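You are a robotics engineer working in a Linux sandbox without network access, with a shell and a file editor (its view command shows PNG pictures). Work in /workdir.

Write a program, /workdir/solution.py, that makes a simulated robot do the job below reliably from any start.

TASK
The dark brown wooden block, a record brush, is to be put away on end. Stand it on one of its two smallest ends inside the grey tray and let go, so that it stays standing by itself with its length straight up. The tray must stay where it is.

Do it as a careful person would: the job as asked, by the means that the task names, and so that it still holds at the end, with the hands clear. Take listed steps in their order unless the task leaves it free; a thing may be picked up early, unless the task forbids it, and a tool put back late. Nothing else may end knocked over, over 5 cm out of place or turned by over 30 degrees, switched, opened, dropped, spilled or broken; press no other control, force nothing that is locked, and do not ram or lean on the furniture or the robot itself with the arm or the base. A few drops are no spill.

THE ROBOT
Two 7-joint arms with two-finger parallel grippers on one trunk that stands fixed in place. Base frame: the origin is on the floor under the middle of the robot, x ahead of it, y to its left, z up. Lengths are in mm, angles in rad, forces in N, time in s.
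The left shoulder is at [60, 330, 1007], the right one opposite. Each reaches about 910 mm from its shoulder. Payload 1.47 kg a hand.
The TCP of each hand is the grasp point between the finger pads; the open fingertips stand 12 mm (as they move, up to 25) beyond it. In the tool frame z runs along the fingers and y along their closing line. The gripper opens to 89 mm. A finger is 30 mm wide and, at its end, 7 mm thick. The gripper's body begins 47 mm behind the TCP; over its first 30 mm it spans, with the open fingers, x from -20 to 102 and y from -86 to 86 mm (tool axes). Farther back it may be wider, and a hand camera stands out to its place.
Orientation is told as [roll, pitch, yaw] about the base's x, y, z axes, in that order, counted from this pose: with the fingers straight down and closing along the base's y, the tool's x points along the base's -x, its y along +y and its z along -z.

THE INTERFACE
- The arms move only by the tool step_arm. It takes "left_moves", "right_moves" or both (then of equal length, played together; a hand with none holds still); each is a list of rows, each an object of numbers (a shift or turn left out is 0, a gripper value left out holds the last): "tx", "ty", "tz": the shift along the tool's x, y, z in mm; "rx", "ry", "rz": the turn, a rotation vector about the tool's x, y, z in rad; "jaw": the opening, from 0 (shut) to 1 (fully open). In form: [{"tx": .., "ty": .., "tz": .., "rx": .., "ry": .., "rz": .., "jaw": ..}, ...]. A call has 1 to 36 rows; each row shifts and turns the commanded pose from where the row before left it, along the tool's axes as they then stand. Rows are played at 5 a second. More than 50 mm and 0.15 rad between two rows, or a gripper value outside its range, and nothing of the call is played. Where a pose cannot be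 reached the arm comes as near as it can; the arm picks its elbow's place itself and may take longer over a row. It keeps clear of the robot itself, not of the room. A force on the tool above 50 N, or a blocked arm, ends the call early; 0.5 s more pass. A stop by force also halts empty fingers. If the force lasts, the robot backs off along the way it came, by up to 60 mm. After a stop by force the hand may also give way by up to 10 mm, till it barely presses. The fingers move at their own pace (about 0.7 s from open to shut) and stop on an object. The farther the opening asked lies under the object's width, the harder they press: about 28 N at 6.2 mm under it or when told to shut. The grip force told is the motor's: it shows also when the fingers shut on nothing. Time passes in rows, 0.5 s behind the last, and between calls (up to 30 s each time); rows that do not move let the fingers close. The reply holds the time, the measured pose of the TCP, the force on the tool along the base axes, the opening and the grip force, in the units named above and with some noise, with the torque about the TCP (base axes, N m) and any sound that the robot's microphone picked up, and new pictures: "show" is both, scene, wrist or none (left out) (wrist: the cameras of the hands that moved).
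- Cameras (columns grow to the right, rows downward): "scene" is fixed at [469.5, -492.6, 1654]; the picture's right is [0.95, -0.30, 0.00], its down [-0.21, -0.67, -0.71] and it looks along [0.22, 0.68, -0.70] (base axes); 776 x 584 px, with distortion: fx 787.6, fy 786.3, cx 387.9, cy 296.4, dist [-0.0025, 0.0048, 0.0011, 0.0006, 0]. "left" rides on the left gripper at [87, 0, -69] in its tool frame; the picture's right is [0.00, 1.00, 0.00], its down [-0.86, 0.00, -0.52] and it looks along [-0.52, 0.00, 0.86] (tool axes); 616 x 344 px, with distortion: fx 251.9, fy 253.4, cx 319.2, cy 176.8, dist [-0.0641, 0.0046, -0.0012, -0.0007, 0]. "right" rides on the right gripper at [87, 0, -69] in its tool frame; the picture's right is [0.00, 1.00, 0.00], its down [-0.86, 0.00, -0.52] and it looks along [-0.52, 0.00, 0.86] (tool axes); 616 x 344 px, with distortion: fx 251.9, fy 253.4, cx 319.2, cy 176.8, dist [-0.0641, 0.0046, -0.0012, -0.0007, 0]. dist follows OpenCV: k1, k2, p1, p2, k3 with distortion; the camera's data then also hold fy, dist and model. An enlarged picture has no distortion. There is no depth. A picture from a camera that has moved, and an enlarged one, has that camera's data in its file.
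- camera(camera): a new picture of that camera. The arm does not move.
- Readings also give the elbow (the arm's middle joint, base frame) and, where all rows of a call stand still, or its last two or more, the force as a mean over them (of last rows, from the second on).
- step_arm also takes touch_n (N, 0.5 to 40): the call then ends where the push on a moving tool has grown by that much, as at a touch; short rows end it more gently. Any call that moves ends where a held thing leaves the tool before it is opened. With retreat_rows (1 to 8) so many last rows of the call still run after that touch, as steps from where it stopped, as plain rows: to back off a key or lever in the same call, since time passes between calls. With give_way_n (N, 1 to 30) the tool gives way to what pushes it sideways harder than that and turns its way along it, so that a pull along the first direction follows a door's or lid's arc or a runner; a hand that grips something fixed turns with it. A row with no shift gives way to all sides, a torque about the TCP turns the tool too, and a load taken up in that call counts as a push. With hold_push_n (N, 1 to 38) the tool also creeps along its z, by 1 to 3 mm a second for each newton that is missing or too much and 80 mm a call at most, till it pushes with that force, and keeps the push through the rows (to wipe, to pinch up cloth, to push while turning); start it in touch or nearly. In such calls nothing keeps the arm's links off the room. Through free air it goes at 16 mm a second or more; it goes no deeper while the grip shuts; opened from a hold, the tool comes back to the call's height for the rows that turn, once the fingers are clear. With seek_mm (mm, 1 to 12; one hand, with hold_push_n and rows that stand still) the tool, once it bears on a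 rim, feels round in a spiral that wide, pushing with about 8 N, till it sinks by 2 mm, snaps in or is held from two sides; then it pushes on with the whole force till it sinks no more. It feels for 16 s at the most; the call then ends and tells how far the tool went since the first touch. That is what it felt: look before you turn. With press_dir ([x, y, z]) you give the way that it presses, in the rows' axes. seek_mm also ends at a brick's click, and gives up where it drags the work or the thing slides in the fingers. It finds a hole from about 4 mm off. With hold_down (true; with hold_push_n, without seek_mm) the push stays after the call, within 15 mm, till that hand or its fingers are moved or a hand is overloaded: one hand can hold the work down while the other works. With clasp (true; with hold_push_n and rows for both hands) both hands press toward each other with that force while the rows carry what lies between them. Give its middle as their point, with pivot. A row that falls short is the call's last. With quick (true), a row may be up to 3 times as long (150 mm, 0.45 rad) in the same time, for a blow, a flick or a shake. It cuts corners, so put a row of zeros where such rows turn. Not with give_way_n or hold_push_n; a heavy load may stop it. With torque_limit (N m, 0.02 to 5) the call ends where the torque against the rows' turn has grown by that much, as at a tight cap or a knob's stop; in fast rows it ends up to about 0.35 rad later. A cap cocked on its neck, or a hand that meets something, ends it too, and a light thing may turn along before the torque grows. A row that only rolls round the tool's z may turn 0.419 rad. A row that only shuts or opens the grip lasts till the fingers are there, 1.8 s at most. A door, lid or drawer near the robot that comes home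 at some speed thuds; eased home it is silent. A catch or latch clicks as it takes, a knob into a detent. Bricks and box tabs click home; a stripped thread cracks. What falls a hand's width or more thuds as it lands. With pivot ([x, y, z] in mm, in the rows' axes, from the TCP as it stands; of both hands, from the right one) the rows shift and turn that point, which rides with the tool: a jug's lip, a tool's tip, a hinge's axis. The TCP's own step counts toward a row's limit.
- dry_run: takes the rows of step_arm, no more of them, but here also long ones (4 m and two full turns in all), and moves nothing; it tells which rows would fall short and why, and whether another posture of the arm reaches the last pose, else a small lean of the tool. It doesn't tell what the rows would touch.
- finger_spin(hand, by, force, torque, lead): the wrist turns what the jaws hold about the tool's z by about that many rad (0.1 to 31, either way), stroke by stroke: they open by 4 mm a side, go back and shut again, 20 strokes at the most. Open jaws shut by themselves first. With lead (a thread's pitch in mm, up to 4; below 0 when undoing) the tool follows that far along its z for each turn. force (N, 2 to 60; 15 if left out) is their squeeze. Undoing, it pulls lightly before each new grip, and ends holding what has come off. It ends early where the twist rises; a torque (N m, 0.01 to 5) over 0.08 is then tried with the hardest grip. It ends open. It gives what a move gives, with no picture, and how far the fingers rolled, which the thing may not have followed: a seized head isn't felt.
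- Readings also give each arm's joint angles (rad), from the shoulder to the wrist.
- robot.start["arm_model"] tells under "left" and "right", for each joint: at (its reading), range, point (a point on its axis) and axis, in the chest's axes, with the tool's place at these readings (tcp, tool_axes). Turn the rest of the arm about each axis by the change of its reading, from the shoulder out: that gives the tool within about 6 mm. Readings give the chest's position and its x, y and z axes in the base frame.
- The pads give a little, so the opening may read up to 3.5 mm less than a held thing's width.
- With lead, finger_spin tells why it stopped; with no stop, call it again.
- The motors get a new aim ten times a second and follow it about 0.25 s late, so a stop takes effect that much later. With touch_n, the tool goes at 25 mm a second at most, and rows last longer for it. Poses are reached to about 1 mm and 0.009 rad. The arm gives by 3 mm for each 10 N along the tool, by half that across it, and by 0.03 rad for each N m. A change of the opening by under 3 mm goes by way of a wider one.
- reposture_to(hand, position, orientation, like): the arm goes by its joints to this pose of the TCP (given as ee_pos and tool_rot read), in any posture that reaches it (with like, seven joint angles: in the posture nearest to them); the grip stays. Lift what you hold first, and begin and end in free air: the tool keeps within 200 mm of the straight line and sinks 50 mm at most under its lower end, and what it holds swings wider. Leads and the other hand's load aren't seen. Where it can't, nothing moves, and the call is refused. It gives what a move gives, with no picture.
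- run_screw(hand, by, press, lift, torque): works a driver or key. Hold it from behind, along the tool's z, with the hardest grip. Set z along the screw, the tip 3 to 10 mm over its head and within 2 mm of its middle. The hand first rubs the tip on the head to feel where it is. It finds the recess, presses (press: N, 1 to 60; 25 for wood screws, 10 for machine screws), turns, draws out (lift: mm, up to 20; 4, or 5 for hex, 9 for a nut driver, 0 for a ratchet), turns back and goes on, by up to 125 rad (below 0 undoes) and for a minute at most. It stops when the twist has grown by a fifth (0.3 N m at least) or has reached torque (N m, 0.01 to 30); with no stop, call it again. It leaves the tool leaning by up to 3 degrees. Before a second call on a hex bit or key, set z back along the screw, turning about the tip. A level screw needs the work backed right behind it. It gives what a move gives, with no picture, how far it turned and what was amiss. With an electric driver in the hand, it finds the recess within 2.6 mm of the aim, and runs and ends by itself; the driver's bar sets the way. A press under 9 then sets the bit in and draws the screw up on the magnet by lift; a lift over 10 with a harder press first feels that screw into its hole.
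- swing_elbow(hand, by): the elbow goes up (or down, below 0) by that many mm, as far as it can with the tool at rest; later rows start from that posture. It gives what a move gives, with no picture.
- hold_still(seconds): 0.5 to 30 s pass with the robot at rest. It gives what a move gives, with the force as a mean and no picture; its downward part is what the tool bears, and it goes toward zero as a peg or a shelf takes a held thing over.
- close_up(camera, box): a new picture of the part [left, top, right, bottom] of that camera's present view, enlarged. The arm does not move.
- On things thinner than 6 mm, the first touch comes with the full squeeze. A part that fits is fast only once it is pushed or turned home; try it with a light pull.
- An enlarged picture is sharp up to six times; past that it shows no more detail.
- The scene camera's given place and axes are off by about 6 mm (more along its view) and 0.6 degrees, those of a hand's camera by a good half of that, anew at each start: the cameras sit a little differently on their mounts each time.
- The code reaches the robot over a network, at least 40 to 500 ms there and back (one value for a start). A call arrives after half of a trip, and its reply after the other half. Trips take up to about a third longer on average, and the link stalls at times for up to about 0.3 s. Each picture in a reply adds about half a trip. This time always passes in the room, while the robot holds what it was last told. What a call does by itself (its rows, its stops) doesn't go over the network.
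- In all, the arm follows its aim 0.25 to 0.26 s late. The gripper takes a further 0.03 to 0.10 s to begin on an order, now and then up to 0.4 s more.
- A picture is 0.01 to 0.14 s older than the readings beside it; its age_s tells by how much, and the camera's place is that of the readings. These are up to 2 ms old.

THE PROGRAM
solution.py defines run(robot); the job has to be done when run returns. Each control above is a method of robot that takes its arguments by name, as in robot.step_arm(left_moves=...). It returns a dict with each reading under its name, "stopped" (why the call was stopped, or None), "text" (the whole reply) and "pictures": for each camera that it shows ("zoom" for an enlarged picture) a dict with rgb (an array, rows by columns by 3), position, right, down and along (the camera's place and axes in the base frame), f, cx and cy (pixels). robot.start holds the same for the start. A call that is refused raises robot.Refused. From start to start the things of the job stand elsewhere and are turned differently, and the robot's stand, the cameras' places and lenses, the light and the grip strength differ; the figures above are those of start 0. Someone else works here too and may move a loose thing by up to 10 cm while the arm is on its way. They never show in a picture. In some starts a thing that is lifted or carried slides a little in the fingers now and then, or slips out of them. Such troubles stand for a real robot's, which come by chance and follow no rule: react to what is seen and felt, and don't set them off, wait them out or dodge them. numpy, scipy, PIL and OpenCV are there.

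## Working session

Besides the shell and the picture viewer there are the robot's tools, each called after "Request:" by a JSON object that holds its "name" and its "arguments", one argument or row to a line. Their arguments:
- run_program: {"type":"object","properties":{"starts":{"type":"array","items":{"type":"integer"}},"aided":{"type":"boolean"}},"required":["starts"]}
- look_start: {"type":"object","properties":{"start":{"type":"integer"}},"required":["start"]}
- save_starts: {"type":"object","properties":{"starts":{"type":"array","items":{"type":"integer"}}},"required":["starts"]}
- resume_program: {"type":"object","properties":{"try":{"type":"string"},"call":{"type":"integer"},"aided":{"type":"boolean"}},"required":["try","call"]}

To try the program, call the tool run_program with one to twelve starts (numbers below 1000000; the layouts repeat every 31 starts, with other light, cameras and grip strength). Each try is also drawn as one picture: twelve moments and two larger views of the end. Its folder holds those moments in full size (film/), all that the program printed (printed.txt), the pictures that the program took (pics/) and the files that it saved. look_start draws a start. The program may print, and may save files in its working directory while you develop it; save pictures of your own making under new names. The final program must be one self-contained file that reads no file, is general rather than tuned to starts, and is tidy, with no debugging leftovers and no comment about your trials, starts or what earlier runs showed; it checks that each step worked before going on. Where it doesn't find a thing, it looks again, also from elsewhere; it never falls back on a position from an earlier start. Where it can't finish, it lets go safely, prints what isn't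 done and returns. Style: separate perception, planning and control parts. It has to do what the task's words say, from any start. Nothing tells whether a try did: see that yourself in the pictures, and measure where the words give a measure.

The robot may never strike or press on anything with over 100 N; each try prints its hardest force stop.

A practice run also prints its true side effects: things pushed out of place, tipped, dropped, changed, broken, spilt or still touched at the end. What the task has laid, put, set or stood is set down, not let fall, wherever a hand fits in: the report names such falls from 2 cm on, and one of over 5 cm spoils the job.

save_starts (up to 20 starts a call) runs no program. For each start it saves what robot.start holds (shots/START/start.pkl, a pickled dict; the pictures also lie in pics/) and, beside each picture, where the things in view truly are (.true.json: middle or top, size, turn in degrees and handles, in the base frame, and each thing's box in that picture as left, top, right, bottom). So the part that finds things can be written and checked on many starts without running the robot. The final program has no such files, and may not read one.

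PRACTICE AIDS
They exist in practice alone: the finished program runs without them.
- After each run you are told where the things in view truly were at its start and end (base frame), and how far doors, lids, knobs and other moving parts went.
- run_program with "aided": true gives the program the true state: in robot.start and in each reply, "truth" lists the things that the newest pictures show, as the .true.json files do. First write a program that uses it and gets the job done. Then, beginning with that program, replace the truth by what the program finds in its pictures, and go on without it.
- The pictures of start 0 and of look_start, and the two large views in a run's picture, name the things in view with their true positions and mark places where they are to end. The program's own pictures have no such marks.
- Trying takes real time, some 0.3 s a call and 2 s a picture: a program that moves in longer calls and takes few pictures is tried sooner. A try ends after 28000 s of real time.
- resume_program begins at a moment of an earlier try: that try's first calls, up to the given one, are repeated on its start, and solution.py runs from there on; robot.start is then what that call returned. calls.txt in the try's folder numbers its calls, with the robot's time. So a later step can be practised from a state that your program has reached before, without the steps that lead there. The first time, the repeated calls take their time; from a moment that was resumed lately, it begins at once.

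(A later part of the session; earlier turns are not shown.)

```bash
cd /workdir; sed -n 1,420p solution.py
```

```text
"""Stand the record brush on end inside the grey tray.

The tray and the brush are found by fitting their outlines to the pictures. The brush is gripped
near one end with the fingers slanted along it, so that a half roll of the wrist turns it upright,
and is lowered till the tray's floor bears it. A brush that the arm cannot meet squarely is pinched
askew, which swings it into line. If the hold is poor, the brush is laid in a better place and
gripped anew; if no pinch is possible at all, it is first drawn nearer under the fingertips. Each
step is checked by sight or touch, and after a setback the job goes on from a fresh look.

Parts: geometry, robot model, perception, planning, control. Units are mm, rad and N. A pose is a
4 x 4 matrix in the base frame; most functions also take stacks of poses. A hold is the pose of
the brush in the tool frame.
"""
from dataclasses import dataclass
from itertools import product

import cv2
import numpy as np
from scipy import ndimage
from scipy.spatial.transform import Rotation

BRUSH_HALF = np.array([52.0, 17.0, 16.0])
TRAY_HALF = np.array([80.0, 70.0, 15.0])
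TRAY_WALL = 3.0
TRAY_FLOOR = 4.0
JAW_SPAN = 89.0
HANDS = ("left", "right")
UP = np.array([0.0, 0.0, 1.0])


# =============================================================================================
# Geometry
# =============================================================================================

CORNERS = np.array(list(product((-1.0, 1.0), repeat=3)))


def unit(vectors):
    return vectors / np.maximum(np.linalg.norm(vectors, axis=-1, keepdims=True), 1e-9)


def turn(rotvec):
    """Rotation matrices of rotation vectors."""
    rotvec = np.array(rotvec, float)
    return Rotation.from_rotvec(rotvec.reshape(-1, 3)).as_matrix().reshape(rotvec.shape + (3,))


def headed(heading):
    """Rotation matrices of turns about the vertical."""
    return turn(np.multiply.outer(heading, UP))


def rotvec_of(rotation):
    return Rotation.from_matrix(rotation.reshape(-1, 3, 3)).as_rotvec().reshape(rotation.shape[:-1])


def pose(rotation, position):
    """Poses made of rotation matrices and positions."""
    position = np.asarray(position, float)
    result = np.zeros(np.broadcast_shapes(rotation.shape[:-2], position.shape[:-1]) + (4, 4))
    result[..., :3, :3], result[..., :3, 3], result[..., 3, 3] = rotation, position, 1.0
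    return result


def shifted(poses, offset):
    return pose(poses[..., :3, :3], poses[..., :3, 3] + offset)


def to_world(poses, points):
    return points @ np.swapaxes(poses[..., :3, :3], -1, -2) + poses[..., None, :3, 3]


def to_local(frame, points):
    return (points - frame[:3, 3]) @ frame[:3, :3]


def gap_between(a, b):
    """Distance and angle between poses."""
    angle = rotvec_of(np.swapaxes(a[..., :3, :3], -1, -2) @ b[..., :3, :3])
    return np.linalg.norm(a[..., :3, 3] - b[..., :3, 3], axis=-1), np.linalg.norm(angle, axis=-1)


def blend(a, b, shares):
    """Poses at the given shares of the straight way from a to b."""
    shares = np.asarray(shares, float)[:, None]
    rotation = a[:3, :3] @ turn(shares * rotvec_of(a[:3, :3].T @ b[:3, :3]))
    return pose(rotation, a[:3, 3] + shares * (b[:3, 3] - a[:3, 3]))


def subdivide(poses, step, angle):
    """The poses after the first, with more put in between so that no step is too long."""
    parts = []
    for a, b in zip(poses[:-1], poses[1:]):
        distance, swing = gap_between(a, b)
        count = int(max(1, np.ceil(distance / step), np.ceil(swing / angle)))
        parts.append(blend(a, b, np.arange(1, count + 1) / count))
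    return np.concatenate(parts)


def box_distance(points, half):
    """Signed distance of points from a box (or rectangle) about the origin."""
    beyond = np.abs(points) - half
    return np.linalg.norm(np.maximum(beyond, 0), axis=-1) + np.minimum(beyond.max(axis=-1), 0)


def box_points(half, spacing, faces=False):
    """Points along the edges of a box about the origin, or all over its faces."""
    axes = [np.linspace(-1, 1, int(np.ceil(2 * h / spacing)) + 1) for h in half]
    grid = np.array(list(product(*axes)))
    return half * grid[(np.abs(grid) == 1).sum(axis=1) >= (1 if faces else 2)]


def rounded_box(half, radii):
    """Vertices of a box whose edges are rounded, by one radius or by one for each axis."""
    bulges = unit(np.array(list(product((0.0, 1.0), repeat=3)))[1:])
    return (CORNERS[:, None] * (half + np.multiply(radii, bulges - 1))).reshape(-1, 3)


def ramp(values, zero_at, one_at):
    """A straight rise from 0 to 1 between two values, level beyond them."""
    return np.clip((values - zero_at) / (one_at - zero_at), 0.0, 1.0)


# =============================================================================================
# Robot model
# =============================================================================================

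TOOL_AT_ZERO = np.diag([-1.0, 1.0, -1.0])
FINGER_HALF_WIDTH = 15.0


def tool_pose(reading, hand):
    rotation = Rotation.from_euler("xyz", reading[f"{hand}_tool_rot"]).as_matrix()
    return pose(rotation @ TOOL_AT_ZERO, reading[f"{hand}_ee_pos"])


def fingertip_reach(opening):
    """How far the fingertips stand beyond the TCP; they swing forward as they close."""
    return np.sqrt(55.0 ** 2 - (opening / 2 - 9.0) ** 2) - 30.0


def hand_boxes(opening):
    """The hand as boxes (middle, half size) in the tool frame; the first two are the pads."""
    inner, tip = opening / 2, fingertip_reach(opening)
    finger = [(FINGER_HALF_WIDTH, inner + 0.3, inner + 7.6, tip - 37, tip - 0.6),
              (10, inner + 7, inner + 14, tip - 37, tip - 16),
              (16, inner + 1, inner + 21, tip - 52, tip - 37),
              (16, inner + 1, inner + 33, tip - 70, tip - 52),
              (10, 30, 56 + opening / 3, tip - 102, tip - 66)]
    spans = [(-x, x, *sorted((side * y0, side * y1)), z0, z1)
             for x, y0, y1, z0, z1 in finger for side in (-1, 1)]
    spans += [(-22, 22, -53, 53, -80, -47), (-32, 32, -53, 53, -115, -80),   # body
              (-39, 39, -53, 53, -175, -115), (-58, -30, -16, 16, -132, -72),
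              (74, 102, -15, 15, -80, -60), (80, 113, -15, 15, -100, -76),   # camera
              (32, 80, -6, 6, -122, -86)]
    spans = np.array(spans, float).reshape(-1, 3, 2)
    return list(zip(spans.mean(axis=2), (spans[..., 1] - spans[..., 0]) / 2))


def hand_points(opening):
    """Points on the hand in the tool frame, densest on the fingers."""
    return np.concatenate([middle + box_points(half, 8.0 if i < 6 else 18.0, faces=i < 2)
                           for i, (middle, half) in enumerate(hand_boxes(opening))])


class ArmModel:
    """Kinematics and rough shape of one arm, for stacks of postures."""

    WRIST_SPHERES = 7

    def __init__(self, start, hand):
        model = start["arm_model"][hand]
        chest = pose(np.array(start["chest axes"]).T, start["chest position"])
        self.zero = np.array(model["at"])
        self.low, self.high = np.array(model["range"]).T
        self.points = to_world(chest, np.array(model["point"]))
        self.axes = unit(np.array(model["axis"]) @ chest[:3, :3].T)
        self.tool = chest @ pose(np.array(model["tool_axes"]).T, model["tcp"])
        self.shoulder, elbow, wrist = self.points[[1, 3, 4]]
        self.side = np.sign(self.shoulder[1])
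        self.length = np.linalg.norm(elbow - self.shoulder) + np.linalg.norm(wrist - elbow)
        offset = to_local(self.tool, wrist)
        self.wrist_back, self.wrist_aside = -offset[2], np.hypot(offset[0], offset[1])

    def forward(self, joints):
        """Tool poses, and the points and axes of the joints."""
        moved, points, axes = pose(np.eye(3), np.zeros((len(joints), 3))), [], []
        for point, axis, angle in zip(self.points, self.axes, (joints - self.zero).T):
            points.append(to_world(moved, point[None])[:, 0])
            axes.append(moved[:, :3, :3] @ axis)
            rotation = turn(angle[:, None] * axis)
            moved = moved @ pose(rotation, point - rotation @ point)
        return moved @ self.tool, np.stack(points, axis=1), np.stack(axes, axis=1)

    def solve(self, targets, joints, rounds=60):
        """Postures near the given ones for the target poses, and by how much each misses."""
        joints = np.array(np.broadcast_to(joints, (len(targets), 7)))
        for _ in range(rounds):
            tool, points, axes = self.forward(joints)
            twist = rotvec_of(targets[:, :3, :3] @ np.swapaxes(tool[:, :3, :3], 1, 2))
            error = np.concatenate([targets[:, :3, 3] - tool[:, :3, 3], 200 * twist], axis=1)
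            miss = np.linalg.norm(error, axis=1)
            if miss.max() < 0.3:
                break
            sweep = np.concatenate([np.cross(axes, tool[:, None, :3, 3] - points), 200 * axes], 2)
            damped = np.swapaxes(sweep, 1, 2) @ sweep + 30 * np.eye(6)
            step = (sweep @ np.linalg.solve(damped, error[..., None]))[..., 0]
            step /= np.maximum(1, np.abs(step).max(axis=1, keepdims=True) / 0.2)
            joints = np.clip(joints + step, self.low + 0.04, self.high - 0.04)
        return joints, miss

    def follow(self, paths, joints):
        """Postures along each of a stack of paths, and the worst miss of each."""
        postures, worst = [], np.zeros(len(paths))
        for targets in np.swapaxes(paths, 0, 1):
            joints, miss = self.solve(targets, joints, rounds=12)
            postures.append(joints)
            worst = np.maximum(worst, miss)
        return np.stack(postures, axis=1), worst

    def elbow_up(self, targets):
        """Postures with the elbow high, to begin the search for the target poses from."""
        towards = targets[:, :3, 3] - self.shoulder
        joints = np.tile([0.0, 0.8, 0.0, 1.3, 0.0, 0.4, 0.0], (len(targets), 1))
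        joints[:, 0] = np.arctan2(towards[:, 1], towards[:, 0]) * self.axes[0, 2]
        tool, _, axes = self.forward(joints)
        have, want = tool[:, :3, 0], targets[:, :3, 0]
        joints[:, 6] = np.arctan2((np.cross(have, want) * axes[:, 6]).sum(1), (have * want).sum(1))
        return np.clip(joints, self.low + 0.1, self.high - 0.1)

    def slack(self, targets):
        """By how much the arm falls short of its full stretch at the target poses."""
        towards = targets[..., :3, 3] - self.shoulder
        along = (towards * targets[..., :3, 2]).sum(axis=-1)
        across = np.sqrt(np.maximum((towards ** 2).sum(axis=-1) - along ** 2, 0))
        return self.length - np.hypot(along - self.wrist_back, across - self.wrist_aside)

    def spheres(self, joints):
        """Middles and radii of spheres that cover the links; those of the wrist come last."""
        tool, points, axes = self.forward(joints)
        shoulder, elbow, wrist = points[:, 1], points[:, 3], points[:, 4]
        upper = points[:, 2] - shoulder
        hinge, pivot = self.side * axes[:, 3], self.side * axes[:, 5]
        fore = axes[:, 4] * np.sign((axes[:, 4] * (wrist - elbow)).sum(axis=1, keepdims=True))
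        flange, fingers = points[:, 6], tool[:, :3, 2]
        cover = [(shoulder + upper * share, 54) for share in (0.2, 0.45, 0.7)]
        cover += [(elbow + hinge * side, 48) for side in (-5, 45, 95)]
        cover += [((elbow + wrist - fore * 265) / 2 + hinge * 105, 40)]
        cover += [(wrist - fore * 265 + hinge * side, 48) for side in (45, 85)]
        cover += [(wrist - fore * back, 48) for back in (275, 235, 195, 160)]
        cover += [(wrist - fore * 115 + pivot * 30, 42), (wrist - fore * 60 + pivot * 55, 40)]
        cover += [(wrist + pivot * side, 43) for side in (-5, 30, 62)]
        cover += [(flange - fingers * back, 41) for back in (20, 65, 110)]
        cover += [((wrist + flange - fingers * 50) / 2, 42)]
        return np.stack([middle for middle, _ in cover], axis=1), np.array([r for _, r in cover])


# =============================================================================================
# Perception
# =============================================================================================

BRUSH_SHAPE = rounded_box(BRUSH_HALF - 0.3, 6.0)
TRAY_SHAPE = rounded_box(TRAY_HALF, (6.0, 6.0, 1.5))
BRUSH_POINTS = box_points(BRUSH_HALF, 6.0)

# The brush lying and standing: its attitude, the height of its middle, and how many yaws to try.
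RESTING = ((np.eye(3), BRUSH_HALF[2], 1), (turn([0.0, np.pi / 2, 0.0]), BRUSH_HALF[0], 3))

# The freedoms of a fit, as rows of shifts and turns in the base frame.
SLIDE = np.eye(6)[[0, 1, 5]]
SLIDE_AND_RISE = np.eye(6)[[0, 1, 2, 5]]
FREE = np.eye(6)


def tray_walls(tray):
    """The tray's walls as boxes (pose, half size)."""
    walls = []
    for axis, side in product((0, 1), (-1, 1)):
        middle, half = np.zeros(3), TRAY_HALF.copy()
        middle[axis], half[axis] = side * (TRAY_HALF[axis] - TRAY_WALL / 2), TRAY_WALL / 2
        walls.append((shifted(tray, tray[:3, :3] @ middle), half))
    return walls


def tray_gap(tray, points):
    """Signed distance of points from the tray's walls."""
    local = to_local(tray, points)
    aside = np.abs(box_distance(local[..., :2], TRAY_HALF[:2] - TRAY_WALL / 2)) - TRAY_WALL / 2
    above = local[..., 2] - TRAY_HALF[2]
    outside = np.hypot(np.maximum(aside, 0), np.maximum(above, 0))
    return outside + np.minimum(np.maximum(aside, above), 0)


def in_tray(tray, points, margin=0.0):
    """Which points lie within the tray's outline, seen from above."""
    return box_distance(to_local(tray, points)[..., :2], TRAY_HALF[:2]) < -margin


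def ground(tray, points):
    """The height of what bears things under the points: the tray's floor or the desk."""
    return tray[2, 3] - TRAY_HALF[2] + TRAY_FLOOR * in_tray(tray, points)


def log_colours(rgb):
    """For each pixel its red and its blue against its green, and its lightness, as logarithms."""
    logs = np.log(cv2.GaussianBlur(rgb, (0, 0), 0.7) + 4)
    return np.dstack([logs[..., 0] - logs[..., 1], logs[..., 2] - logs[..., 1], logs.mean(2)])


def unshaded(colours):
    """The median of the lighter half of some colours."""
    return np.median(colours[colours[:, 2] >= np.median(colours[:, 2])], axis=0)


def wood_colour(colours, expected):
    """The desk's colour in a picture: one close to the expected, if given, or that of any wood."""
    if expected is None:
        expected, leeway = np.array([0.32, -0.46, 4.4]), (0.13, 0.18, 0.3)
    else:
        leeway = (0.08, 0.11, 0.08)
    red, blue, _ = np.moveaxis(colours - expected, 2, 0)
    woody = (np.abs(np.dstack([red, blue, 1.35 * red + blue])) < leeway).all(axis=2)
    return unshaded(colours[woody]) if woody.mean() > 0.04 else expected


def colour_maps(colours):
    """How much each pixel looks like desk, brush, tray or finger.

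    The colours are taken relative to the desk's, which cancels the camera's cast and exposure.
    """
    red, blue, light = np.moveaxis(colours, 2, 0)
    ruddy, grey = 1.35 * red + blue, blue - red - 0.35 * light
    brown = ramp(ruddy + 0.5 * light, 0.35, 0.25) * ramp(light, -0.1, -0.35)
    burgundy = ramp(ruddy, 1.08, 0.96) * ramp(light, -0.45, -0.62)
    brush = (np.maximum(brown, burgundy) * ramp(ruddy - 0.055 * light, 0.06, 0.13)
             * ramp(red, -0.17, -0.1))
    maps = {
        "desk": ramp(np.abs(ruddy + 0.04), 0.16, 0.1) * ramp(grey, 0.32, 0.24)
        * ramp(light, -1.5, -1.2),
        "brush": brush,
        "tray": ramp(grey, 0.28, 0.52) * ramp(np.abs(ruddy), 0.24, 0.14) * ramp(light, 0.7, 0.5)
        * (1 - brush),
        "finger": ramp(light, -0.2, -0.9),
    }
    return {name: value.astype(np.float32) for name, value in maps.items()}


class View:
    """One picture: its camera, its colour maps, and the parts of the robot that may hide things."""

    def __init__(self, camera, picture, boxes, spheres):
        self.camera, self.boxes, self.spheres = camera, boxes, spheres
        self.rgb = picture["rgb"].astype(np.float32)
        self.colours = log_colours(self.rgb)
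        self.maps = None
        self.axes = np.array([picture["right"], picture["down"], picture["along"]], float)
        self.nominal = np.array(picture["position"], float)
        self.position = self.nominal
        self.focal = np.array([picture["f"], picture.get("fy", picture["f"])])
        self.centre = np.array([picture["cx"], picture["cy"]])
        self.dist = np.array(picture.get("dist", np.zeros(5)), float)

    def classify(self, expected_wood):
        """Make the colour maps, given the desk's colour in this camera if that is known."""
        self.maps = colour_maps(self.colours - wood_colour(self.colours, expected_wood))

    def correct(self, offset):
        """Move the camera from its given place by an offset along its own axes."""
        self.position = self.nominal + offset @ self.axes

    def plane(self, points):
        """Points on the undistorted image plane at unit distance."""
        local = (points - self.position) @ self.axes.T
        return local[..., :2] / np.maximum(local[..., 2:], 1.0)

    def project(self, points):
        x, y = np.moveaxis(np.clip(self.plane(points), -1.8, 1.8), -1, 0)
        k1, k2, p1, p2, k3 = self.dist
        r2 = x * x + y * y
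        gain = 1 + r2 * (k1 + r2 * (k2 + r2 * k3))
        bent = [x * gain + 2 * p1 * x * y + p2 * (r2 + 2 * x * x),
                y * gain + 2 * p2 * x * y + p1 * (r2 + 2 * y * y)]
        return np.stack(bent, axis=-1) * self.focal + self.centre

    def rays(self, pixels):
        flat = ((pixels - self.centre) / self.focal).reshape(-1, 1, 2)
        flat = cv2.undistortPoints(flat, np.eye(3), self.dist)[:, 0]
        return unit(np.c_[flat, np.ones(len(flat))] @ self.axes)

    def onto_level(self, pixels, height):
        """Where the rays of pixels meet a level plane."""
        rays = self.rays(pixels)
        return self.position + rays * (height - self.position[2]) / np.minimum(rays[:, 2:], -0.05)

    def mm_per_pixel(self, point):
        return max((point - self.position) @ self.axes[2], 30.0) / self.focal[0]

    def frames(self, points):
        """Which points fall within the picture."""
        pixels = self.project(points)
        within = (pixels > 3) & (pixels < np.array(self.rgb.shape[1::-1]) - 4)
        return within.all(axis=-1) & ((points - self.position) @ self.axes[2] > 30)

    def sees(self, points, boxes=()):
        """Which points are in the picture and not behind the robot or the given boxes."""
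        seen, sight = self.frames(points), points - self.position
        for frame, half in (*self.boxes, *boxes):
            origin, way = to_local(frame, self.position), sight @ frame[:3, :3] + 1e-9
            ends = np.stack([(-half - origin) / way, (half - origin) / way])
            enter, leave = ends.min(axis=0).max(axis=1), ends.max(axis=0).min(axis=1)
            seen &= ~((enter < leave) & (enter > 0) & (enter < 1))
        middles, radii = self.spheres
        share = np.clip(sight @ (middles - self.position).T / (sight ** 2).sum(1)[:, None], 0, 1)
        passing = self.position + share[..., None] * sight[:, None] - middles
        return seen & (np.linalg.norm(passing, axis=2) > radii).all(axis=1)

    def silhouettes(self, boxes):
        """A mask of the pixels that the boxes (pose, half size) cover."""
        mask = np.zeros(self.rgb.shape[:2], np.uint8)
        for frame, half in boxes:
```

```bash
cd /workdir; ls runs/033_start1009; cat runs/033_start1009/printed.txt; ls runs/033_start1009/film; cat runs/033_start1009/calls.txt | cut -c1-160 | head -80
```

```text
calls.txt
film
film.png
pics
printed.txt
solution.py
Trying again: a move was stopped in row 4 (left hand): the held thing left the tool; the commanded pose is now the measured one
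Done: the brush stands on end in the tray.
00_0s.png
01_9s.png
02_25s.png
03_34s.png
04_52s.png
05_65s.png
06_76s.png
07_91s.png
08_99s.png
09_107s.png
10_123s.png
11_124s.png
1 7.2 s reposture_to
2 8.6 s step_arm
3 8.9 s camera
4 9.3 s camera
5 17.7 s step_arm
6 19.1 s step_arm
7 19.4 s camera
8 22.6 s step_arm
9 25.3 s reposture_to
10 26.7 s step_arm
11 27.0 s camera
12 27.5 s camera
13 32.6 s reposture_to
14 34.0 s step_arm
15 34.3 s camera
16 34.7 s camera
17 43.3 s step_arm
18 44.7 s step_arm
19 45.0 s camera
20 46.5 s step_arm
21 47.9 s step_arm
22 51.9 s step_arm
23 53.3 s step_arm
24 53.5 s camera
25 58.1 s step_arm
26 58.8 s dry_run
27 61.0 s step_arm
28 64.5 s step_arm
29 68.7 s step_arm
30 69.0 s camera
31 69.5 s camera
32 76.1 s step_arm
33 77.5 s step_arm
34 77.8 s camera
35 79.2 s step_arm
36 80.6 s step_arm
37 84.3 s step_arm
38 85.7 s step_arm
39 86.0 s camera
40 90.6 s step_arm
41 91.3 s dry_run
42 92.9 s step_arm
43 93.2 s camera
44 93.6 s camera
45 94.3 s close_up
46 99.3 s step_arm
47 99.6 s camera
48 100.0 s camera
49 100.6 s close_up
50 101.2 s dry_run
51 106.0 s step_arm
52 106.3 s camera
53 106.8 s camera
54 107.4 s close_up
55 112.0 s step_arm
56 115.4 s step_arm
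57 115.7 s camera
58 116.2 s close_up
59 119.6 s step_arm
60 123.0 s step_arm
61 123.3 s camera
62 123.8 s camera
```

Request:
{"name": "run_program", "arguments": {
  "starts": [1012,1013,1014,1015,1016,1017,1018,1019,1020,1021,1022,1023]
}}

```text
start 1012: the program ran to its end; ended at 126 s after 67 calls; force stops 0; side effects: none; picture: runs/034_start1012/film.png
truly, at the start (base frame, mm): record brush middle [937.0, 129.0, 866.0], turned -155.0 degrees; recycling tray middle [721.0, 155.0, 865.0], turned 45.0 degrees; stapler arm middle [560.0, 261.0, 891.0], turned to -0.0 degrees (shut 0.0, open 9.0); tape dispenser middle [410.0, 410.0, 886.0], turned -45.0 degrees; stapler middle [559.0, 262.0, 866.0], turned -45.0 degrees; ink pad middle [297.0, 509.0, 856.0], turned -45.0 degrees
truly, at the end (base frame, mm): record brush middle [696.0, 135.0, 906.0], turned -134.0 degrees; recycling tray middle [721.0, 155.0, 865.0], turned 45.0 degrees; stapler arm middle [560.0, 261.0, 891.0], turned to -0.0 degrees (shut 0.0, open 9.0); stapler middle [559.0, 262.0, 866.0], turned -45.0 degrees; tape dispenser middle [410.0, 410.0, 886.0], turned -45.0 degrees; ink pad middle [297.0, 509.0, 856.0], turned -45.0 degrees; cash box right latch middle [666.0, 464.0, 907.0], turned to 0.2 degrees (shut 0.0, open 100.0); cash box left latch middle [563.0, 567.0, 907.0], turned to 0.2 degrees (shut 0.0, open 100.0)
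truly, parts that move: stapler arm turns from 0 (shut) to 9 (open) degrees: -0 at the start, -0 to -0 on the way, -0 at the end; cash box right latch turns from 0 (shut) to 100 (open) degrees: 0.2 at the start, 0.2 to 0.2 on the way, 0.2 at the end; cash box left latch turns from 0 (shut) to 100 (open) degrees: 0.2 at the start, 0.2 to 0.2 on the way, 0.2 at the end
Trying again: a move was stopped in row 10 (left hand): the held thing left the tool; the commanded pose is now the measured one
Done: the brush stands on end in the tray.

start 1013: the program ran to its end; ended at 123 s after 63 calls; force stops 0; side effects: none; picture: runs/034_start1013/film.png
truly, at the start (base frame, mm): record brush middle [721.0, 5.0, 866.0], turned 39.0 degrees; recycling tray middle [686.0, 120.0, 865.0], turned 45.0 degrees; stapler arm middle [524.0, 225.0, 891.0], turned to -0.0 degrees (shut 0.0, open 9.0); tape dispenser middle [375.0, 375.0, 886.0], turned -45.0 degrees; stapler middle [523.0, 226.0, 866.0], turned -45.0 degrees; ink pad middle [262.0, 474.0, 856.0], turned -45.0 degrees
truly, at the end (base frame, mm): record brush middle [683.0, 120.0, 906.0], turned -103.0 degrees; recycling tray middle [686.0, 120.0, 865.0], turned 45.0 degrees; stapler arm middle [524.0, 225.0, 891.0], turned to -0.0 degrees (shut 0.0, open 9.0); tape dispenser middle [375.0, 375.0, 886.0], turned -45.0 degrees; stapler middle [523.0, 226.0, 866.0], turned -45.0 degrees; ink pad middle [262.0, 474.0, 856.0], turned -45.0 degrees; cash box left latch middle [528.0, 531.0, 907.0], turned to 0.2 degrees (shut 0.0, open 100.0); cash box right latch middle [631.0, 429.0, 907.0], turned to 0.2 degrees (shut 0.0, open 100.0); rubber stamp middle [187.0, 534.0, 882.0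], turned -45.0 degrees; cash box lid middle [643.0, 543.0, 928.0], turned to -0.2 degrees (shut 0.0, open 100.0); postal scale tare button middle [410.0, 629.0, 869.0], slid to -0.0 (shut 0.0, open 2.0)
truly, parts that move: stapler arm turns from 0 (shut) to 9 (open) degrees: -0 at the start, -0 to -0 on the way, -0 at the end; cash box right latch turns from 0 (shut) to 100 (open) degrees: 0.2 at the start, 0.2 to 0.2 on the way, 0.2 at the end; cash box left latch turns from 0 (shut) to 100 (open) degrees: 0.2 at the start, 0.2 to 0.2 on the way, 0.2 at the end; cash box lid turns from 0 (shut) to 100 (open) degrees: -0.2 at the start, -0.2 to -0.2 on the way, -0.2 at the end; postal scale tare button slides from 0 (shut) to 2 (open) mm: -0 at the start, -0 to -0 on the way, -0 at the end
Done: the brush stands on end in the tray.

start 1014: the program ran to its end; ended at 88 s after 47 calls; force stops 0; side effects: none; picture: runs/034_start1014/film.png
truly, at the start (base frame, mm): record brush middle [861.0, 44.0, 866.0], turned 155.0 degrees; recycling tray middle [651.0, 156.0, 865.0], turned 45.0 degrees; stapler arm middle [489.0, 261.0, 891.0], turned to -0.0 degrees (shut 0.0, open 9.0); stapler middle [488.0, 262.0, 866.0], turned -45.0 degrees; tape dispenser middle [339.0, 410.0, 886.0], turned -45.0 degrees; cash box right latch middle [595.0, 464.0, 907.0], turned to 0.2 degrees (shut 0.0, open 100.0); cash box left latch middle [493.0, 567.0, 907.0], turned to 0.2 degrees (shut 0.0, open 100.0); ink pad middle [226.0, 509.0, 856.0], turned -45.0 degrees; cash box lid middle [607.0, 579.0, 928.0], turned to -0.2 degrees (shut 0.0, open 100.0)
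truly, at the end (base frame, mm): record brush middle [650.0, 157.0, 906.0], turned 24.0 degrees; recycling tray middle [651.0, 156.0, 865.0], turned 45.0 degrees; stapler arm middle [489.0, 261.0, 891.0], turned to -0.0 degrees (shut 0.0, open 9.0); stapler middle [488.0, 262.0, 866.0], turned -45.0 degrees; cash box right latch middle [595.0, 464.0, 907.0], turned to 0.2 degrees (shut 0.0, open 100.0); tape dispenser middle [339.0, 410.0, 886.0], turned -45.0 degrees
truly, parts that move: stapler arm turns from 0 (shut) to 9 (open) degrees: -0 at the start, -0 to -0 on the way, -0 at the end; cash box right latch turns from 0 (shut) to 100 (open) degrees: 0.2 at the start, 0.2 to 0.2 on the way, 0.2 at the end; cash box left latch turns from 0 (shut) to 100 (open) degrees: 0.2 at the start, 0.2 to 0.2 on the way, 0.2 at the end; cash box lid turns from 0 (shut) to 100 (open) degrees: -0.2 at the start, -0.2 to -0.2 on the way, -0.2 at the end
Done: the brush stands on end in the tray.

start 1015: the program ran to its end; ended at 61 s after 35 calls; force stops 0; side effects: none; picture: runs/034_start1015/film.png
truly, at the start (base frame, mm): record brush middle [819.0, 143.0, 866.0], turned -138.0 degrees; recycling tray middle [686.0, 191.0, 865.0], turned 45.0 degrees; stapler arm middle [524.0, 296.0, 891.0], turned to -0.0 degrees (shut 0.0, open 9.0); tape dispenser middle [375.0, 445.0, 886.0], turned -45.0 degrees; stapler middle [523.0, 297.0, 866.0], turned -45.0 degrees; cash box right latch middle [631.0, 499.0, 907.0], turned to 0.2 degrees (shut 0.0, open 100.0); cash box left latch middle [528.0, 602.0, 907.0], turned to 0.2 degrees (shut 0.0, open 100.0); ink pad middle [262.0, 544.0, 856.0], turned -45.0 degrees; cash box lid middle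 [643.0, 614.0, 928.0], turned to -0.2 degrees (shut 0.0, open 100.0); rubber stamp middle [188.0, 605.0, 882.0], turned -45.0 degrees; postal scale tare button middle [410.0, 699.0, 869.0], slid to -0.0 (shut 0.0, open 2.0); cash box middle [630.0, 602.0, 879.0], turned -45.0 degrees
truly, at the end (base frame, mm): record brush middle [688.0, 189.0, 906.0], turned -52.0 degrees; recycling tray middle [686.0, 191.0, 865.0], turned 45.0 degrees; stapler arm middle [524.0, 296.0, 891.0], turned to -0.0 degrees (shut 0.0, open 9.0); stapler middle [523.0, 297.0, 866.0], turned -45.0 degrees; tape dispenser middle [375.0, 445.0, 886.0], turned -45.0 degrees; cash box lid middle [643.0, 614.0, 928.0], turned to -0.2 degrees (shut 0.0, open 100.0); cash box left latch middle [528.0, 602.0, 907.0], turned to 0.2 degrees (shut 0.0, open 100.0); cash box middle [630.0, 602.0, 879.0], turned -45.0 degrees; cassette box middle [833.0, 467.0, 1354.0], turned -45.0 degrees; cassette box middle [849.0, 457.0, 1354.0], turned -45.0 degrees
truly, parts that move: stapler arm turns from 0 (shut) to 9 (open) degrees: -0 at the start, -0 to -0 on the way, -0 at the end; cash box right latch turns from 0 (shut) to 100 (open) degrees: 0.2 at the start, 0.2 to 0.2 on the way, 0.2 at the end; cash box left latch turns from 0 (shut) to 100 (open) degrees: 0.2 at the start, 0.2 to 0.2 on the way, 0.2 at the end; cash box lid turns from 0 (shut) to 100 (open) degrees: -0.2 at the start, -0.2 to -0.2 on the way, -0.2 at the end; postal scale tare button slides from 0 (shut) to 2 (open) mm: -0 at the start, -0 to -0 on the way, -0 at the end
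Done: the brush stands on end in the tray.

start 1016: the program ran to its end; ended at 63 s after 35 calls; force stops 0; side effects: none; picture: runs/034_start1016/film.png
truly, at the start (base frame, mm): record brush middle [815.0, -76.0, 866.0], turned -120.0 degrees; recycling tray middle [686.0, 120.0, 865.0], turned 45.0 degrees; stapler arm middle [524.0, 225.0, 891.0], turned to -0.0 degrees (shut 0.0, open 9.0); stapler middle [523.0, 226.0, 866.0], turned -45.0 degrees; tape dispenser middle [375.0, 375.0, 886.0], turned -45.0 degrees; ink pad middle [262.0, 474.0, 856.0], turned -45.0 degrees
truly, at the end (base frame, mm): record brush middle [684.0, 122.0, 906.0], turned 6.0 degrees; recycling tray middle [686.0, 120.0, 865.0], turned 45.0 degrees; stapler arm middle [524.0, 225.0, 891.0], turned to -0.0 degrees (shut 0.0, open 9.0); stapler middle [523.0, 226.0, 866.0], turned -45.0 degrees; tape dispenser middle [375.0, 375.0, 886.0], turned -45.0 degrees; cash box right latch middle [631.0, 429.0, 907.0], turned to 0.2 degrees (shut 0.0, open 100.0); ink pad middle [262.0, 474.0, 856.0], turned -45.0 degrees; cash box left latch middle [528.0, 531.0, 907.0], turned to 0.2 degrees (shut 0.0, open 100.0); cash box lid middle [643.0, 543.0, 928.0], turned to -0.2 degrees (shut 0.0, open 100.0); postal scale tare button middle [410.0, 629.0, 869.0], slid to -0.0 (shut 0.0, open 2.0)
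truly, parts that move: stapler arm turns from 0 (shut) to 9 (open) degrees: -0 at the start, -0 to -0 on the way, -0 at the end; cash box right latch turns from 0 (shut) to 100 (open) degrees: 0.2 at the start, 0.2 to 0.2 on the way, 0.2 at the end; cash box left latch turns from 0 (shut) to 100 (open) degrees: 0.2 at the start, 0.2 to 0.2 on the way, 0.2 at the end; cash box lid turns from 0 (shut) to 100 (open) degrees: -0.2 at the start, -0.2 to -0.2 on the way, -0.2 at the end; postal scale tare button slides from 0 (shut) to 2 (open) mm: -0 at the start, -0 to -0 on the way, -0 at the end
Done: the brush stands on end in the tray.

start 1017: the program ran to its end; ended at 62 s after 35 calls; force stops 0; side effects: none; picture: runs/034_start1017/film.png
truly, at the start (base frame, mm): record brush middle [875.0, -72.0, 866.0], turned -102.0 degrees; recycling tray middle [686.0, 120.0, 865.0], turned 45.0 degrees; stapler arm middle [524.0, 225.0, 891.0], turned to -0.0 degrees (shut 0.0, open 9.0); tape dispenser middle [375.0, 375.0, 886.0], turned -45.0 degrees; stapler middle [523.0, 226.0, 866.0], turned -45.0 degrees; ink pad middle [262.0, 474.0, 856.0], turned -45.0 degrees; cash box right latch middle [631.0, 429.0, 907.0], turned to 0.2 degrees (shut 0.0, open 100.0)
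truly, at the end (base frame, mm): record brush middle [688.0, 120.0, 906.0], turned 5.0 degrees; recycling tray middle [686.0, 120.0, 865.0], turned 45.0 degrees; stapler arm middle [524.0, 225.0, 891.0], turned to -0.0 degrees (shut 0.0, open 9.0); stapler middle [523.0, 226.0, 866.0], turned -45.0 degrees; tape dispenser middle [375.0, 375.0, 886.0], turned -45.0 degrees; cash box right latch middle [631.0, 429.0, 907.0], turned to 0.2 degrees (shut 0.0, open 100.0); ink pad middle [262.0, 474.0, 856.0], turned -45.0 degrees; cash box left latch middle [528.0, 531.0, 907.0], turned to 0.2 degrees (shut 0.0, open 100.0); rubber stamp middle [187.0, 534.0, 882.0], turned -45.0 degrees; cash box lid middle [643.0, 543.0, 928.0], turned to -0.2 degrees (shut 0.0, open 100.0); postal scale tare button middle [410.0, 629.0, 869.0], slid to -0.0 (shut 0.0, open 2.0)
truly, parts that move: stapler arm turns from 0 (shut) to 9 (open) degrees: -0 at the start, -0 to -0 on the way, -0 at the end; cash box right latch turns from 0 (shut) to 100 (open) degrees: 0.2 at the start, 0.2 to 0.2 on the way, 0.2 at the end; cash box left latch turns from 0 (shut) to 100 (open) degrees: 0.2 at the start, 0.2 to 0.2 on the way, 0.2 at the end; cash box lid turns from 0 (shut) to 100 (open) degrees: -0.2 at the start, -0.2 to -0.2 on the way, -0.2 at the end; postal scale tare button slides from 0 (shut) to 2 (open) mm: -0 at the start, -0 to -0 on the way, -0 at the end
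Done: the brush stands on end in the tray.

start 1018: the program ran to its end; ended at 65 s after 35 calls; force stops 0; side effects: none; picture: runs/034_start1018/film.png
truly, at the start (base frame, mm): record brush middle [788.0, 36.0, 866.0], turned -116.0 degrees; recycling tray middle [686.0, 120.0, 865.0], turned 45.0 degrees; stapler arm middle [524.0, 225.0, 891.0], turned to -0.0 degrees (shut 0.0, open 9.0); tape dispenser middle [375.0, 375.0, 886.0], turned -45.0 degrees; stapler middle [523.0, 226.0, 866.0], turned -45.0 degrees; ink pad middle [262.0, 474.0, 856.0], turned -45.0 degrees
truly, at the end (base frame, mm): record brush middle [683.0, 118.0, 906.0], turned 46.0 degrees; recycling tray middle [686.0, 120.0, 865.0], turned 45.0 degrees; stapler arm middle [524.0, 225.0, 891.0], turned to -0.0 degrees (shut 0.0, open 9.0); stapler middle [523.0, 226.0, 866.0], turned -45.0 degrees; tape dispenser middle [375.0, 375.0, 886.0], turned -45.0 degrees; ink pad middle [262.0, 474.0, 856.0], turned -45.0 degrees; cash box right latch middle [631.0, 429.0, 907.0], turned to 0.2 degrees (shut 0.0, open 100.0); cash box left latch middle [528.0, 531.0, 907.0], turned to 0.2 degrees (shut 0.0, open 100.0); cash box lid middle [643.0, 543.0, 928.0], turned to -0.2 degrees (shut 0.0, open 100.0); postal scale tare button middle [410.0, 629.0, 869.0], slid to -0.0 (shut 0.0, open 2.0)
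truly, parts that move: stapler arm turns from 0 (shut) to 9 (open) degrees: -0 at the start, -0 to -0 on the way, -0 at the end; cash box left latch turns from 0 (shut) to 100 (open) degrees: 0.2 at the start, 0.2 to 0.2 on the way, 0.2 at the end; cash box right latch turns from 0 (shut) to 100 (open) degrees: 0.2 at the start, 0.2 to 0.2 on the way, 0.2 at the end; cash box lid turns from 0 (shut) to 100 (open) degrees: -0.2 at the start, -0.2 to -0.2 on the way, -0.2 at the end; postal scale tare button slides from 0 (shut) to 2 (open) mm: -0 at the start, -0 to -0 on the way, -0 at the end
Done: the brush stands on end in the tray.

start 1019: the program ran to its end; ended at 85 s after 47 calls; force stops 0; side effects: none; picture: runs/034_start1019/film.png
truly, at the start (base frame, mm): record brush middle [882.0, 140.0, 866.0], turned -119.0 degrees; recycling tray middle [545.0, 262.0, 865.0], turned 45.0 degrees; stapler arm middle [383.0, 367.0, 891.0], turned to -0.0 degrees (shut 0.0, open 9.0); stapler middle [382.0, 368.0, 866.0], turned -45.0 degrees; tape dispenser middle [233.0, 516.0, 886.0], turned -45.0 degrees; cash box right latch middle [489.0, 570.0, 907.0], turned to 0.2 degrees (shut 0.0, open 100.0); cassette box middle [625.0, 606.0, 1354.0], turned -45.0 degrees; cassette box middle [651.0, 579.0, 1354.0], turned -45.0 degrees; cassette box middle [599.0, 634.0, 1354.0], turned -45.0 degrees; cassette box middle [640.0, 594.0, 1354.0], turned -45.0 degrees; cassette box middle [584.0, 646.0, 1354.0], turned -45.0 degrees; cassette box middle [613.0, 622.0, 1354.0], turned -45.0 degrees; cassette box middle [571.0, 660.0, 1354.0], turned -45.0 degrees; cassette box middle [667.0, 568.0, 1354.0], turned -45.0 degrees; cassette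 box middle [679.0, 553.0, 1354.0], turned -45.0 degrees; cassette box middle [557.0, 673.0, 1354.0], turned -45.0 degrees
truly, at the end (base frame, mm): record brush middle [543.0, 266.0, 906.0], turned -37.0 degrees; recycling tray middle [545.0, 262.0, 865.0], turned 45.0 degrees; stapler arm middle [383.0, 367.0, 891.0], turned to -0.0 degrees (shut 0.0, open 9.0); stapler middle [382.0, 368.0, 866.0], turned -45.0 degrees; cash box right latch middle [489.0, 570.0, 907.0], turned to 0.2 degrees (shut 0.0, open 100.0); tape dispenser middle [233.0, 516.0, 886.0], turned -45.0 degrees; cash box lid middle [501.0, 685.0, 928.0], turned to -0.2 degrees (shut 0.0, open 100.0); cassette box middle [691.0, 538.0, 1354.0], turned -45.0 degrees; cassette box middle [707.0, 528.0, 1354.0], turned -45.0 degrees; cash box left latch middle [387.0, 673.0, 907.0], turned to 0.2 degrees (shut 0.0, open 100.0); cassette box middle [679.0, 553.0, 1354.0], turned -45.0 degrees; cassette box middle [667.0, 568.0, 1354.0], turned -45.0 degrees; cassette box middle [651.0, 579.0, 1354.0], turned -45.0 degrees; cash box middle [489.0, 672.0, 879.0], turned -45.0 degrees; cassette box middle [640.0, 594.0, 1354.0], turned -45.0 degrees; cassette box middle [625.0, 606.0, 1354.0], turned -45.0 degrees
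truly, parts that move: stapler arm turns from 0 (shut) to 9 (open) degrees: -0 at the start, -0 to -0 on the way, -0 at the end; cash box right latch turns from 0 (shut) to 100 (open) degrees: 0.2 at the start, 0.2 to 0.2 on the way, 0.2 at the end; cash box lid turns from 0 (shut) to 100 (open) degrees: -0.2 at the start, -0.2 to -0.2 on the way, -0.2 at the end; cash box left latch turns from 0 (shut) to 100 (open) degrees: 0.2 at the start, 0.2 to 0.2 on the way, 0.2 at the end
Done: the brush stands on end in the tray.

start 1020: the program ran to its end; ended at 116 s after 62 calls; force stops 0; side effects: none; picture: runs/034_start1020/film.png
truly, at the start (base frame, mm): record brush middle [793.0, -17.0, 866.0], turned 6.0 degrees; recycling tray middle [686.0, 120.0, 865.0], turned 45.0 degrees; stapler arm middle [524.0, 225.0, 891.0], turned to -0.0 degrees (shut 0.0, open 9.0); tape dispenser middle [375.0, 375.0, 886.0], turned -45.0 degrees; stapler middle [523.0, 226.0, 866.0], turned -45.0 degrees; ink pad middle [262.0, 474.0, 856.0], turned -45.0 degrees; cash box right latch middle [631.0, 429.0, 907.0], turned to 0.2 degrees (shut 0.0, open 100.0)
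truly, at the end (base frame, mm): record brush middle [686.0, 121.0, 906.0], turned 96.0 degrees; recycling tray middle [686.0, 120.0, 865.0], turned 45.0 degrees; stapler arm middle [524.0, 225.0, 891.0], turned to -0.0 degrees (shut 0.0, open 9.0); stapler middle [523.0, 226.0, 866.0], turned -45.0 degrees; tape dispenser middle [375.0, 375.0, 886.0], turned -45.0 degrees; cash box right latch middle [631.0, 429.0, 907.0], turned to 0.2 degrees (shut 0.0, open 100.0); ink pad middle [262.0, 474.0, 856.0], turned -45.0 degrees; cash box left latch middle [528.0, 531.0, 907.0], turned to 0.2 degrees (shut 0.0, open 100.0); rubber stamp middle [187.0, 534.0, 882.0], turned -45.0 degrees; cash box lid middle [643.0, 543.0, 928.0], turned to -0.2 degrees (shut 0.0, open 100.0); postal scale tare button middle [410.0, 629.0, 869.0], slid to -0.0 (shut 0.0, open 2.0)
truly, parts that move: stapler arm turns from 0 (shut) to 9 (open) degrees: -0 at the start, -0 to -0 on the way, -0 at the end; cash box right latch turns from 0 (shut) to 100 (open) degrees: 0.2 at the start, 0.2 to 0.2 on the way, 0.2 at the end; cash box left latch turns from 0 (shut) to 100 (open) degrees: 0.2 at the start, 0.2 to 0.2 on the way, 0.2 at the end; cash box lid turns from 0 (shut) to 100 (open) degrees: -0.2 at the start, -0.2 to -0.2 on the way, -0.2 at the end; postal scale tare button slides from 0 (shut) to 2 (open) mm: -0 at the start, -0 to -0 on the way, -0 at the end
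Trying again: a move was stopped in row 11 (left hand): the held thing left the tool; the commanded pose is now the measured one
Done: the brush stands on end in the tray.

start 1021: the program ran to its end; ended at 64 s after 35 calls; force stops 0; side effects: none; picture: runs/034_start1021/film.png
truly, at the start (base frame, mm): record brush middle [885.0, 186.0, 866.0], turned -16.0 degrees; recycling tray middle [686.0, 120.0, 865.0], turned 45.0 degrees; stapler arm middle [524.0, 225.0, 891.0], turned to -0.0 degrees (shut 0.0, open 9.0); tape dispenser middle [375.0, 375.0, 886.0], turned -45.0 degrees; stapler middle [523.0, 226.0, 866.0], turned -45.0 degrees; cash box right latch middle [631.0, 429.0, 907.0], turned to 0.2 degrees (shut 0.0, open 100.0); ink pad middle [262.0, 474.0, 856.0], turned -45.0 degrees; cash box left latch middle [528.0, 531.0, 907.0], turned to 0.2 degrees (shut 0.0, open 100.0); cash box lid middle [643.0, 543.0, 928.0], turned to -0.2 degrees (shut 0.0, open 100.0)
truly, at the end (base frame, mm): record brush middle [684.0, 121.0, 906.0], turned 121.0 degrees; recycling tray middle [686.0, 120.0, 865.0], turned 45.0 degrees; stapler arm middle [524.0, 225.0, 891.0], turned to -0.0 degrees (shut 0.0, open 9.0); stapler middle [523.0, 226.0, 866.0], turned -45.0 degrees; cash box right latch middle [631.0, 429.0, 907.0], turned to 0.2 degrees (shut 0.0, open 100.0); tape dispenser middle [375.0, 375.0, 886.0], turned -45.0 degrees; cash box lid middle [643.0, 543.0, 928.0], turned to -0.2 degrees (shut 0.0, open 100.0); cash box left latch middle [528.0, 531.0, 907.0], turned to 0.2 degrees (shut 0.0, open 100.0); cash box middle [630.0, 531.0, 879.0], turned -45.0 degrees
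truly, parts that move: stapler arm turns from 0 (shut) to 9 (open) degrees: -0 at the start, -0 to -0 on the way, -0 at the end; cash box right latch turns from 0 (shut) to 100 (open) degrees: 0.2 at the start, 0.2 to 0.2 on the way, 0.2 at the end; cash box left latch turns from 0 (shut) to 100 (open) degrees: 0.2 at the start, 0.2 to 0.2 on the way, 0.2 at the end; cash box lid turns from 0 (shut) to 100 (open) degrees: -0.2 at the start, -0.2 to -0.2 on the way, -0.2 at the end
Done: the brush stands on end in the tray.

start 1022: the program ran to its end; ended at 64 s after 36 calls; force stops 0; side effects: none; picture: runs/034_start1022/film.png
truly, at the start (base frame, mm): record brush middle [884.0, 63.0, 866.0], turned -107.0 degrees; recycling tray middle [721.0, 85.0, 865.0], turned 45.0 degrees; stapler arm middle [560.0, 190.0, 891.0], turned to -0.0 degrees (shut 0.0, open 9.0); tape dispenser middle [410.0, 339.0, 886.0], turned -45.0 degrees; stapler middle [559.0, 191.0, 866.0], turned -45.0 degrees; ink pad middle [297.0, 438.0, 856.0], turned -45.0 degrees
truly, at the end (base frame, mm): record brush middle [722.0, 89.0, 906.0], turned 13.0 degrees; recycling tray middle [721.0, 85.0, 865.0], turned 45.0 degrees; stapler arm middle [560.0, 190.0, 891.0], turned to -0.0 degrees (shut 0.0, open 9.0); stapler middle [559.0, 191.0, 866.0], turned -45.0 degrees; tape dispenser middle [410.0, 339.0, 886.0], turned -45.0 degrees; ink pad middle [297.0, 438.0, 856.0], turned -45.0 degrees; cash box right latch middle [666.0, 393.0, 907.0], turned to 0.2 degrees (shut 0.0, open 100.0); cash box left latch middle [563.0, 496.0, 907.0], turned to 0.2 degrees (shut 0.0, open 100.0); rubber stamp middle [223.0, 498.0, 882.0], turned -45.0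 degrees; postal scale tare button middle [445.0, 593.0, 869.0], slid to -0.0 (shut 0.0, open 2.0); cash box lid middle [678.0, 508.0, 928.0], turned to -0.2 degrees (shut 0.0, open 100.0)
truly, parts that move: stapler arm turns from 0 (shut) to 9 (open) degrees: -0 at the start, -0 to -0 on the way, -0 at the end; cash box left latch turns from 0 (shut) to 100 (open) degrees: 0.2 at the start, 0.2 to 0.2 on the way, 0.2 at the end; cash box right latch turns from 0 (shut) to 100 (open) degrees: 0.2 at the start, 0.2 to 0.2 on the way, 0.2 at the end; postal scale tare button slides from 0 (shut) to 2 (open) mm: -0 at the start, -0 to -0 on the way, -0 at the end; cash box lid turns from 0 (shut) to 100 (open) degrees: -0.2 at the start, -0.2 to -0.2 on the way, -0.2 at the end
Done: the brush stands on end in the tray.

start 1023: the program ran to its end; ended at 62 s after 35 calls; force stops 0; side effects: none; picture: runs/034_start1023/film.png
truly, at the start (base frame, mm): record brush middle [886.0, -11.0, 866.0], turned 150.0 degrees; recycling tray middle [651.0, 155.0, 865.0], turned 45.0 degrees; stapler arm middle [489.0, 261.0, 891.0], turned to -0.0 degrees (shut 0.0, open 9.0); stapler middle [488.0, 262.0, 866.0], turned -45.0 degrees; tape dispenser middle [339.0, 410.0, 886.0], turned -45.0 degrees; cash box right latch middle [595.0, 464.0, 907.0], turned to 0.2 degrees (shut 0.0, open 100.0); ink pad middle [226.0, 509.0, 856.0], turned -45.0 degrees
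truly, at the end (base frame, mm): record brush middle [650.0, 153.0, 906.0], turned 24.0 degrees; recycling tray middle [651.0, 155.0, 865.0], turned 45.0 degrees; stapler arm middle [489.0, 261.0, 891.0], turned to -0.0 degrees (shut 0.0, open 9.0); stapler middle [488.0, 262.0, 866.0], turned -45.0 degrees; cash box right latch middle [595.0, 464.0, 907.0], turned to 0.2 degrees (shut 0.0, open 100.0); tape dispenser middle [339.0, 410.0, 886.0], turned -45.0 degrees
truly, parts that move: stapler arm turns from 0 (shut) to 9 (open) degrees: -0 at the start, -0 to -0 on the way, -0 at the end; cash box right latch turns from 0 (shut) to 100 (open) degrees: 0.2 at the start, 0.2 to 0.2 on the way, 0.2 at the end; cash box lid turns from 0 (shut) to 100 (open) degrees: -0.2 at the start, -0.2 to -0.2 on the way, -0.2 at the end; cash box left latch turns from 0 (shut) to 100 (open) degrees: 0.2 at the start, 0.2 to 0.2 on the way, 0.2 at the end
Done: the brush stands on end in the tray.
```

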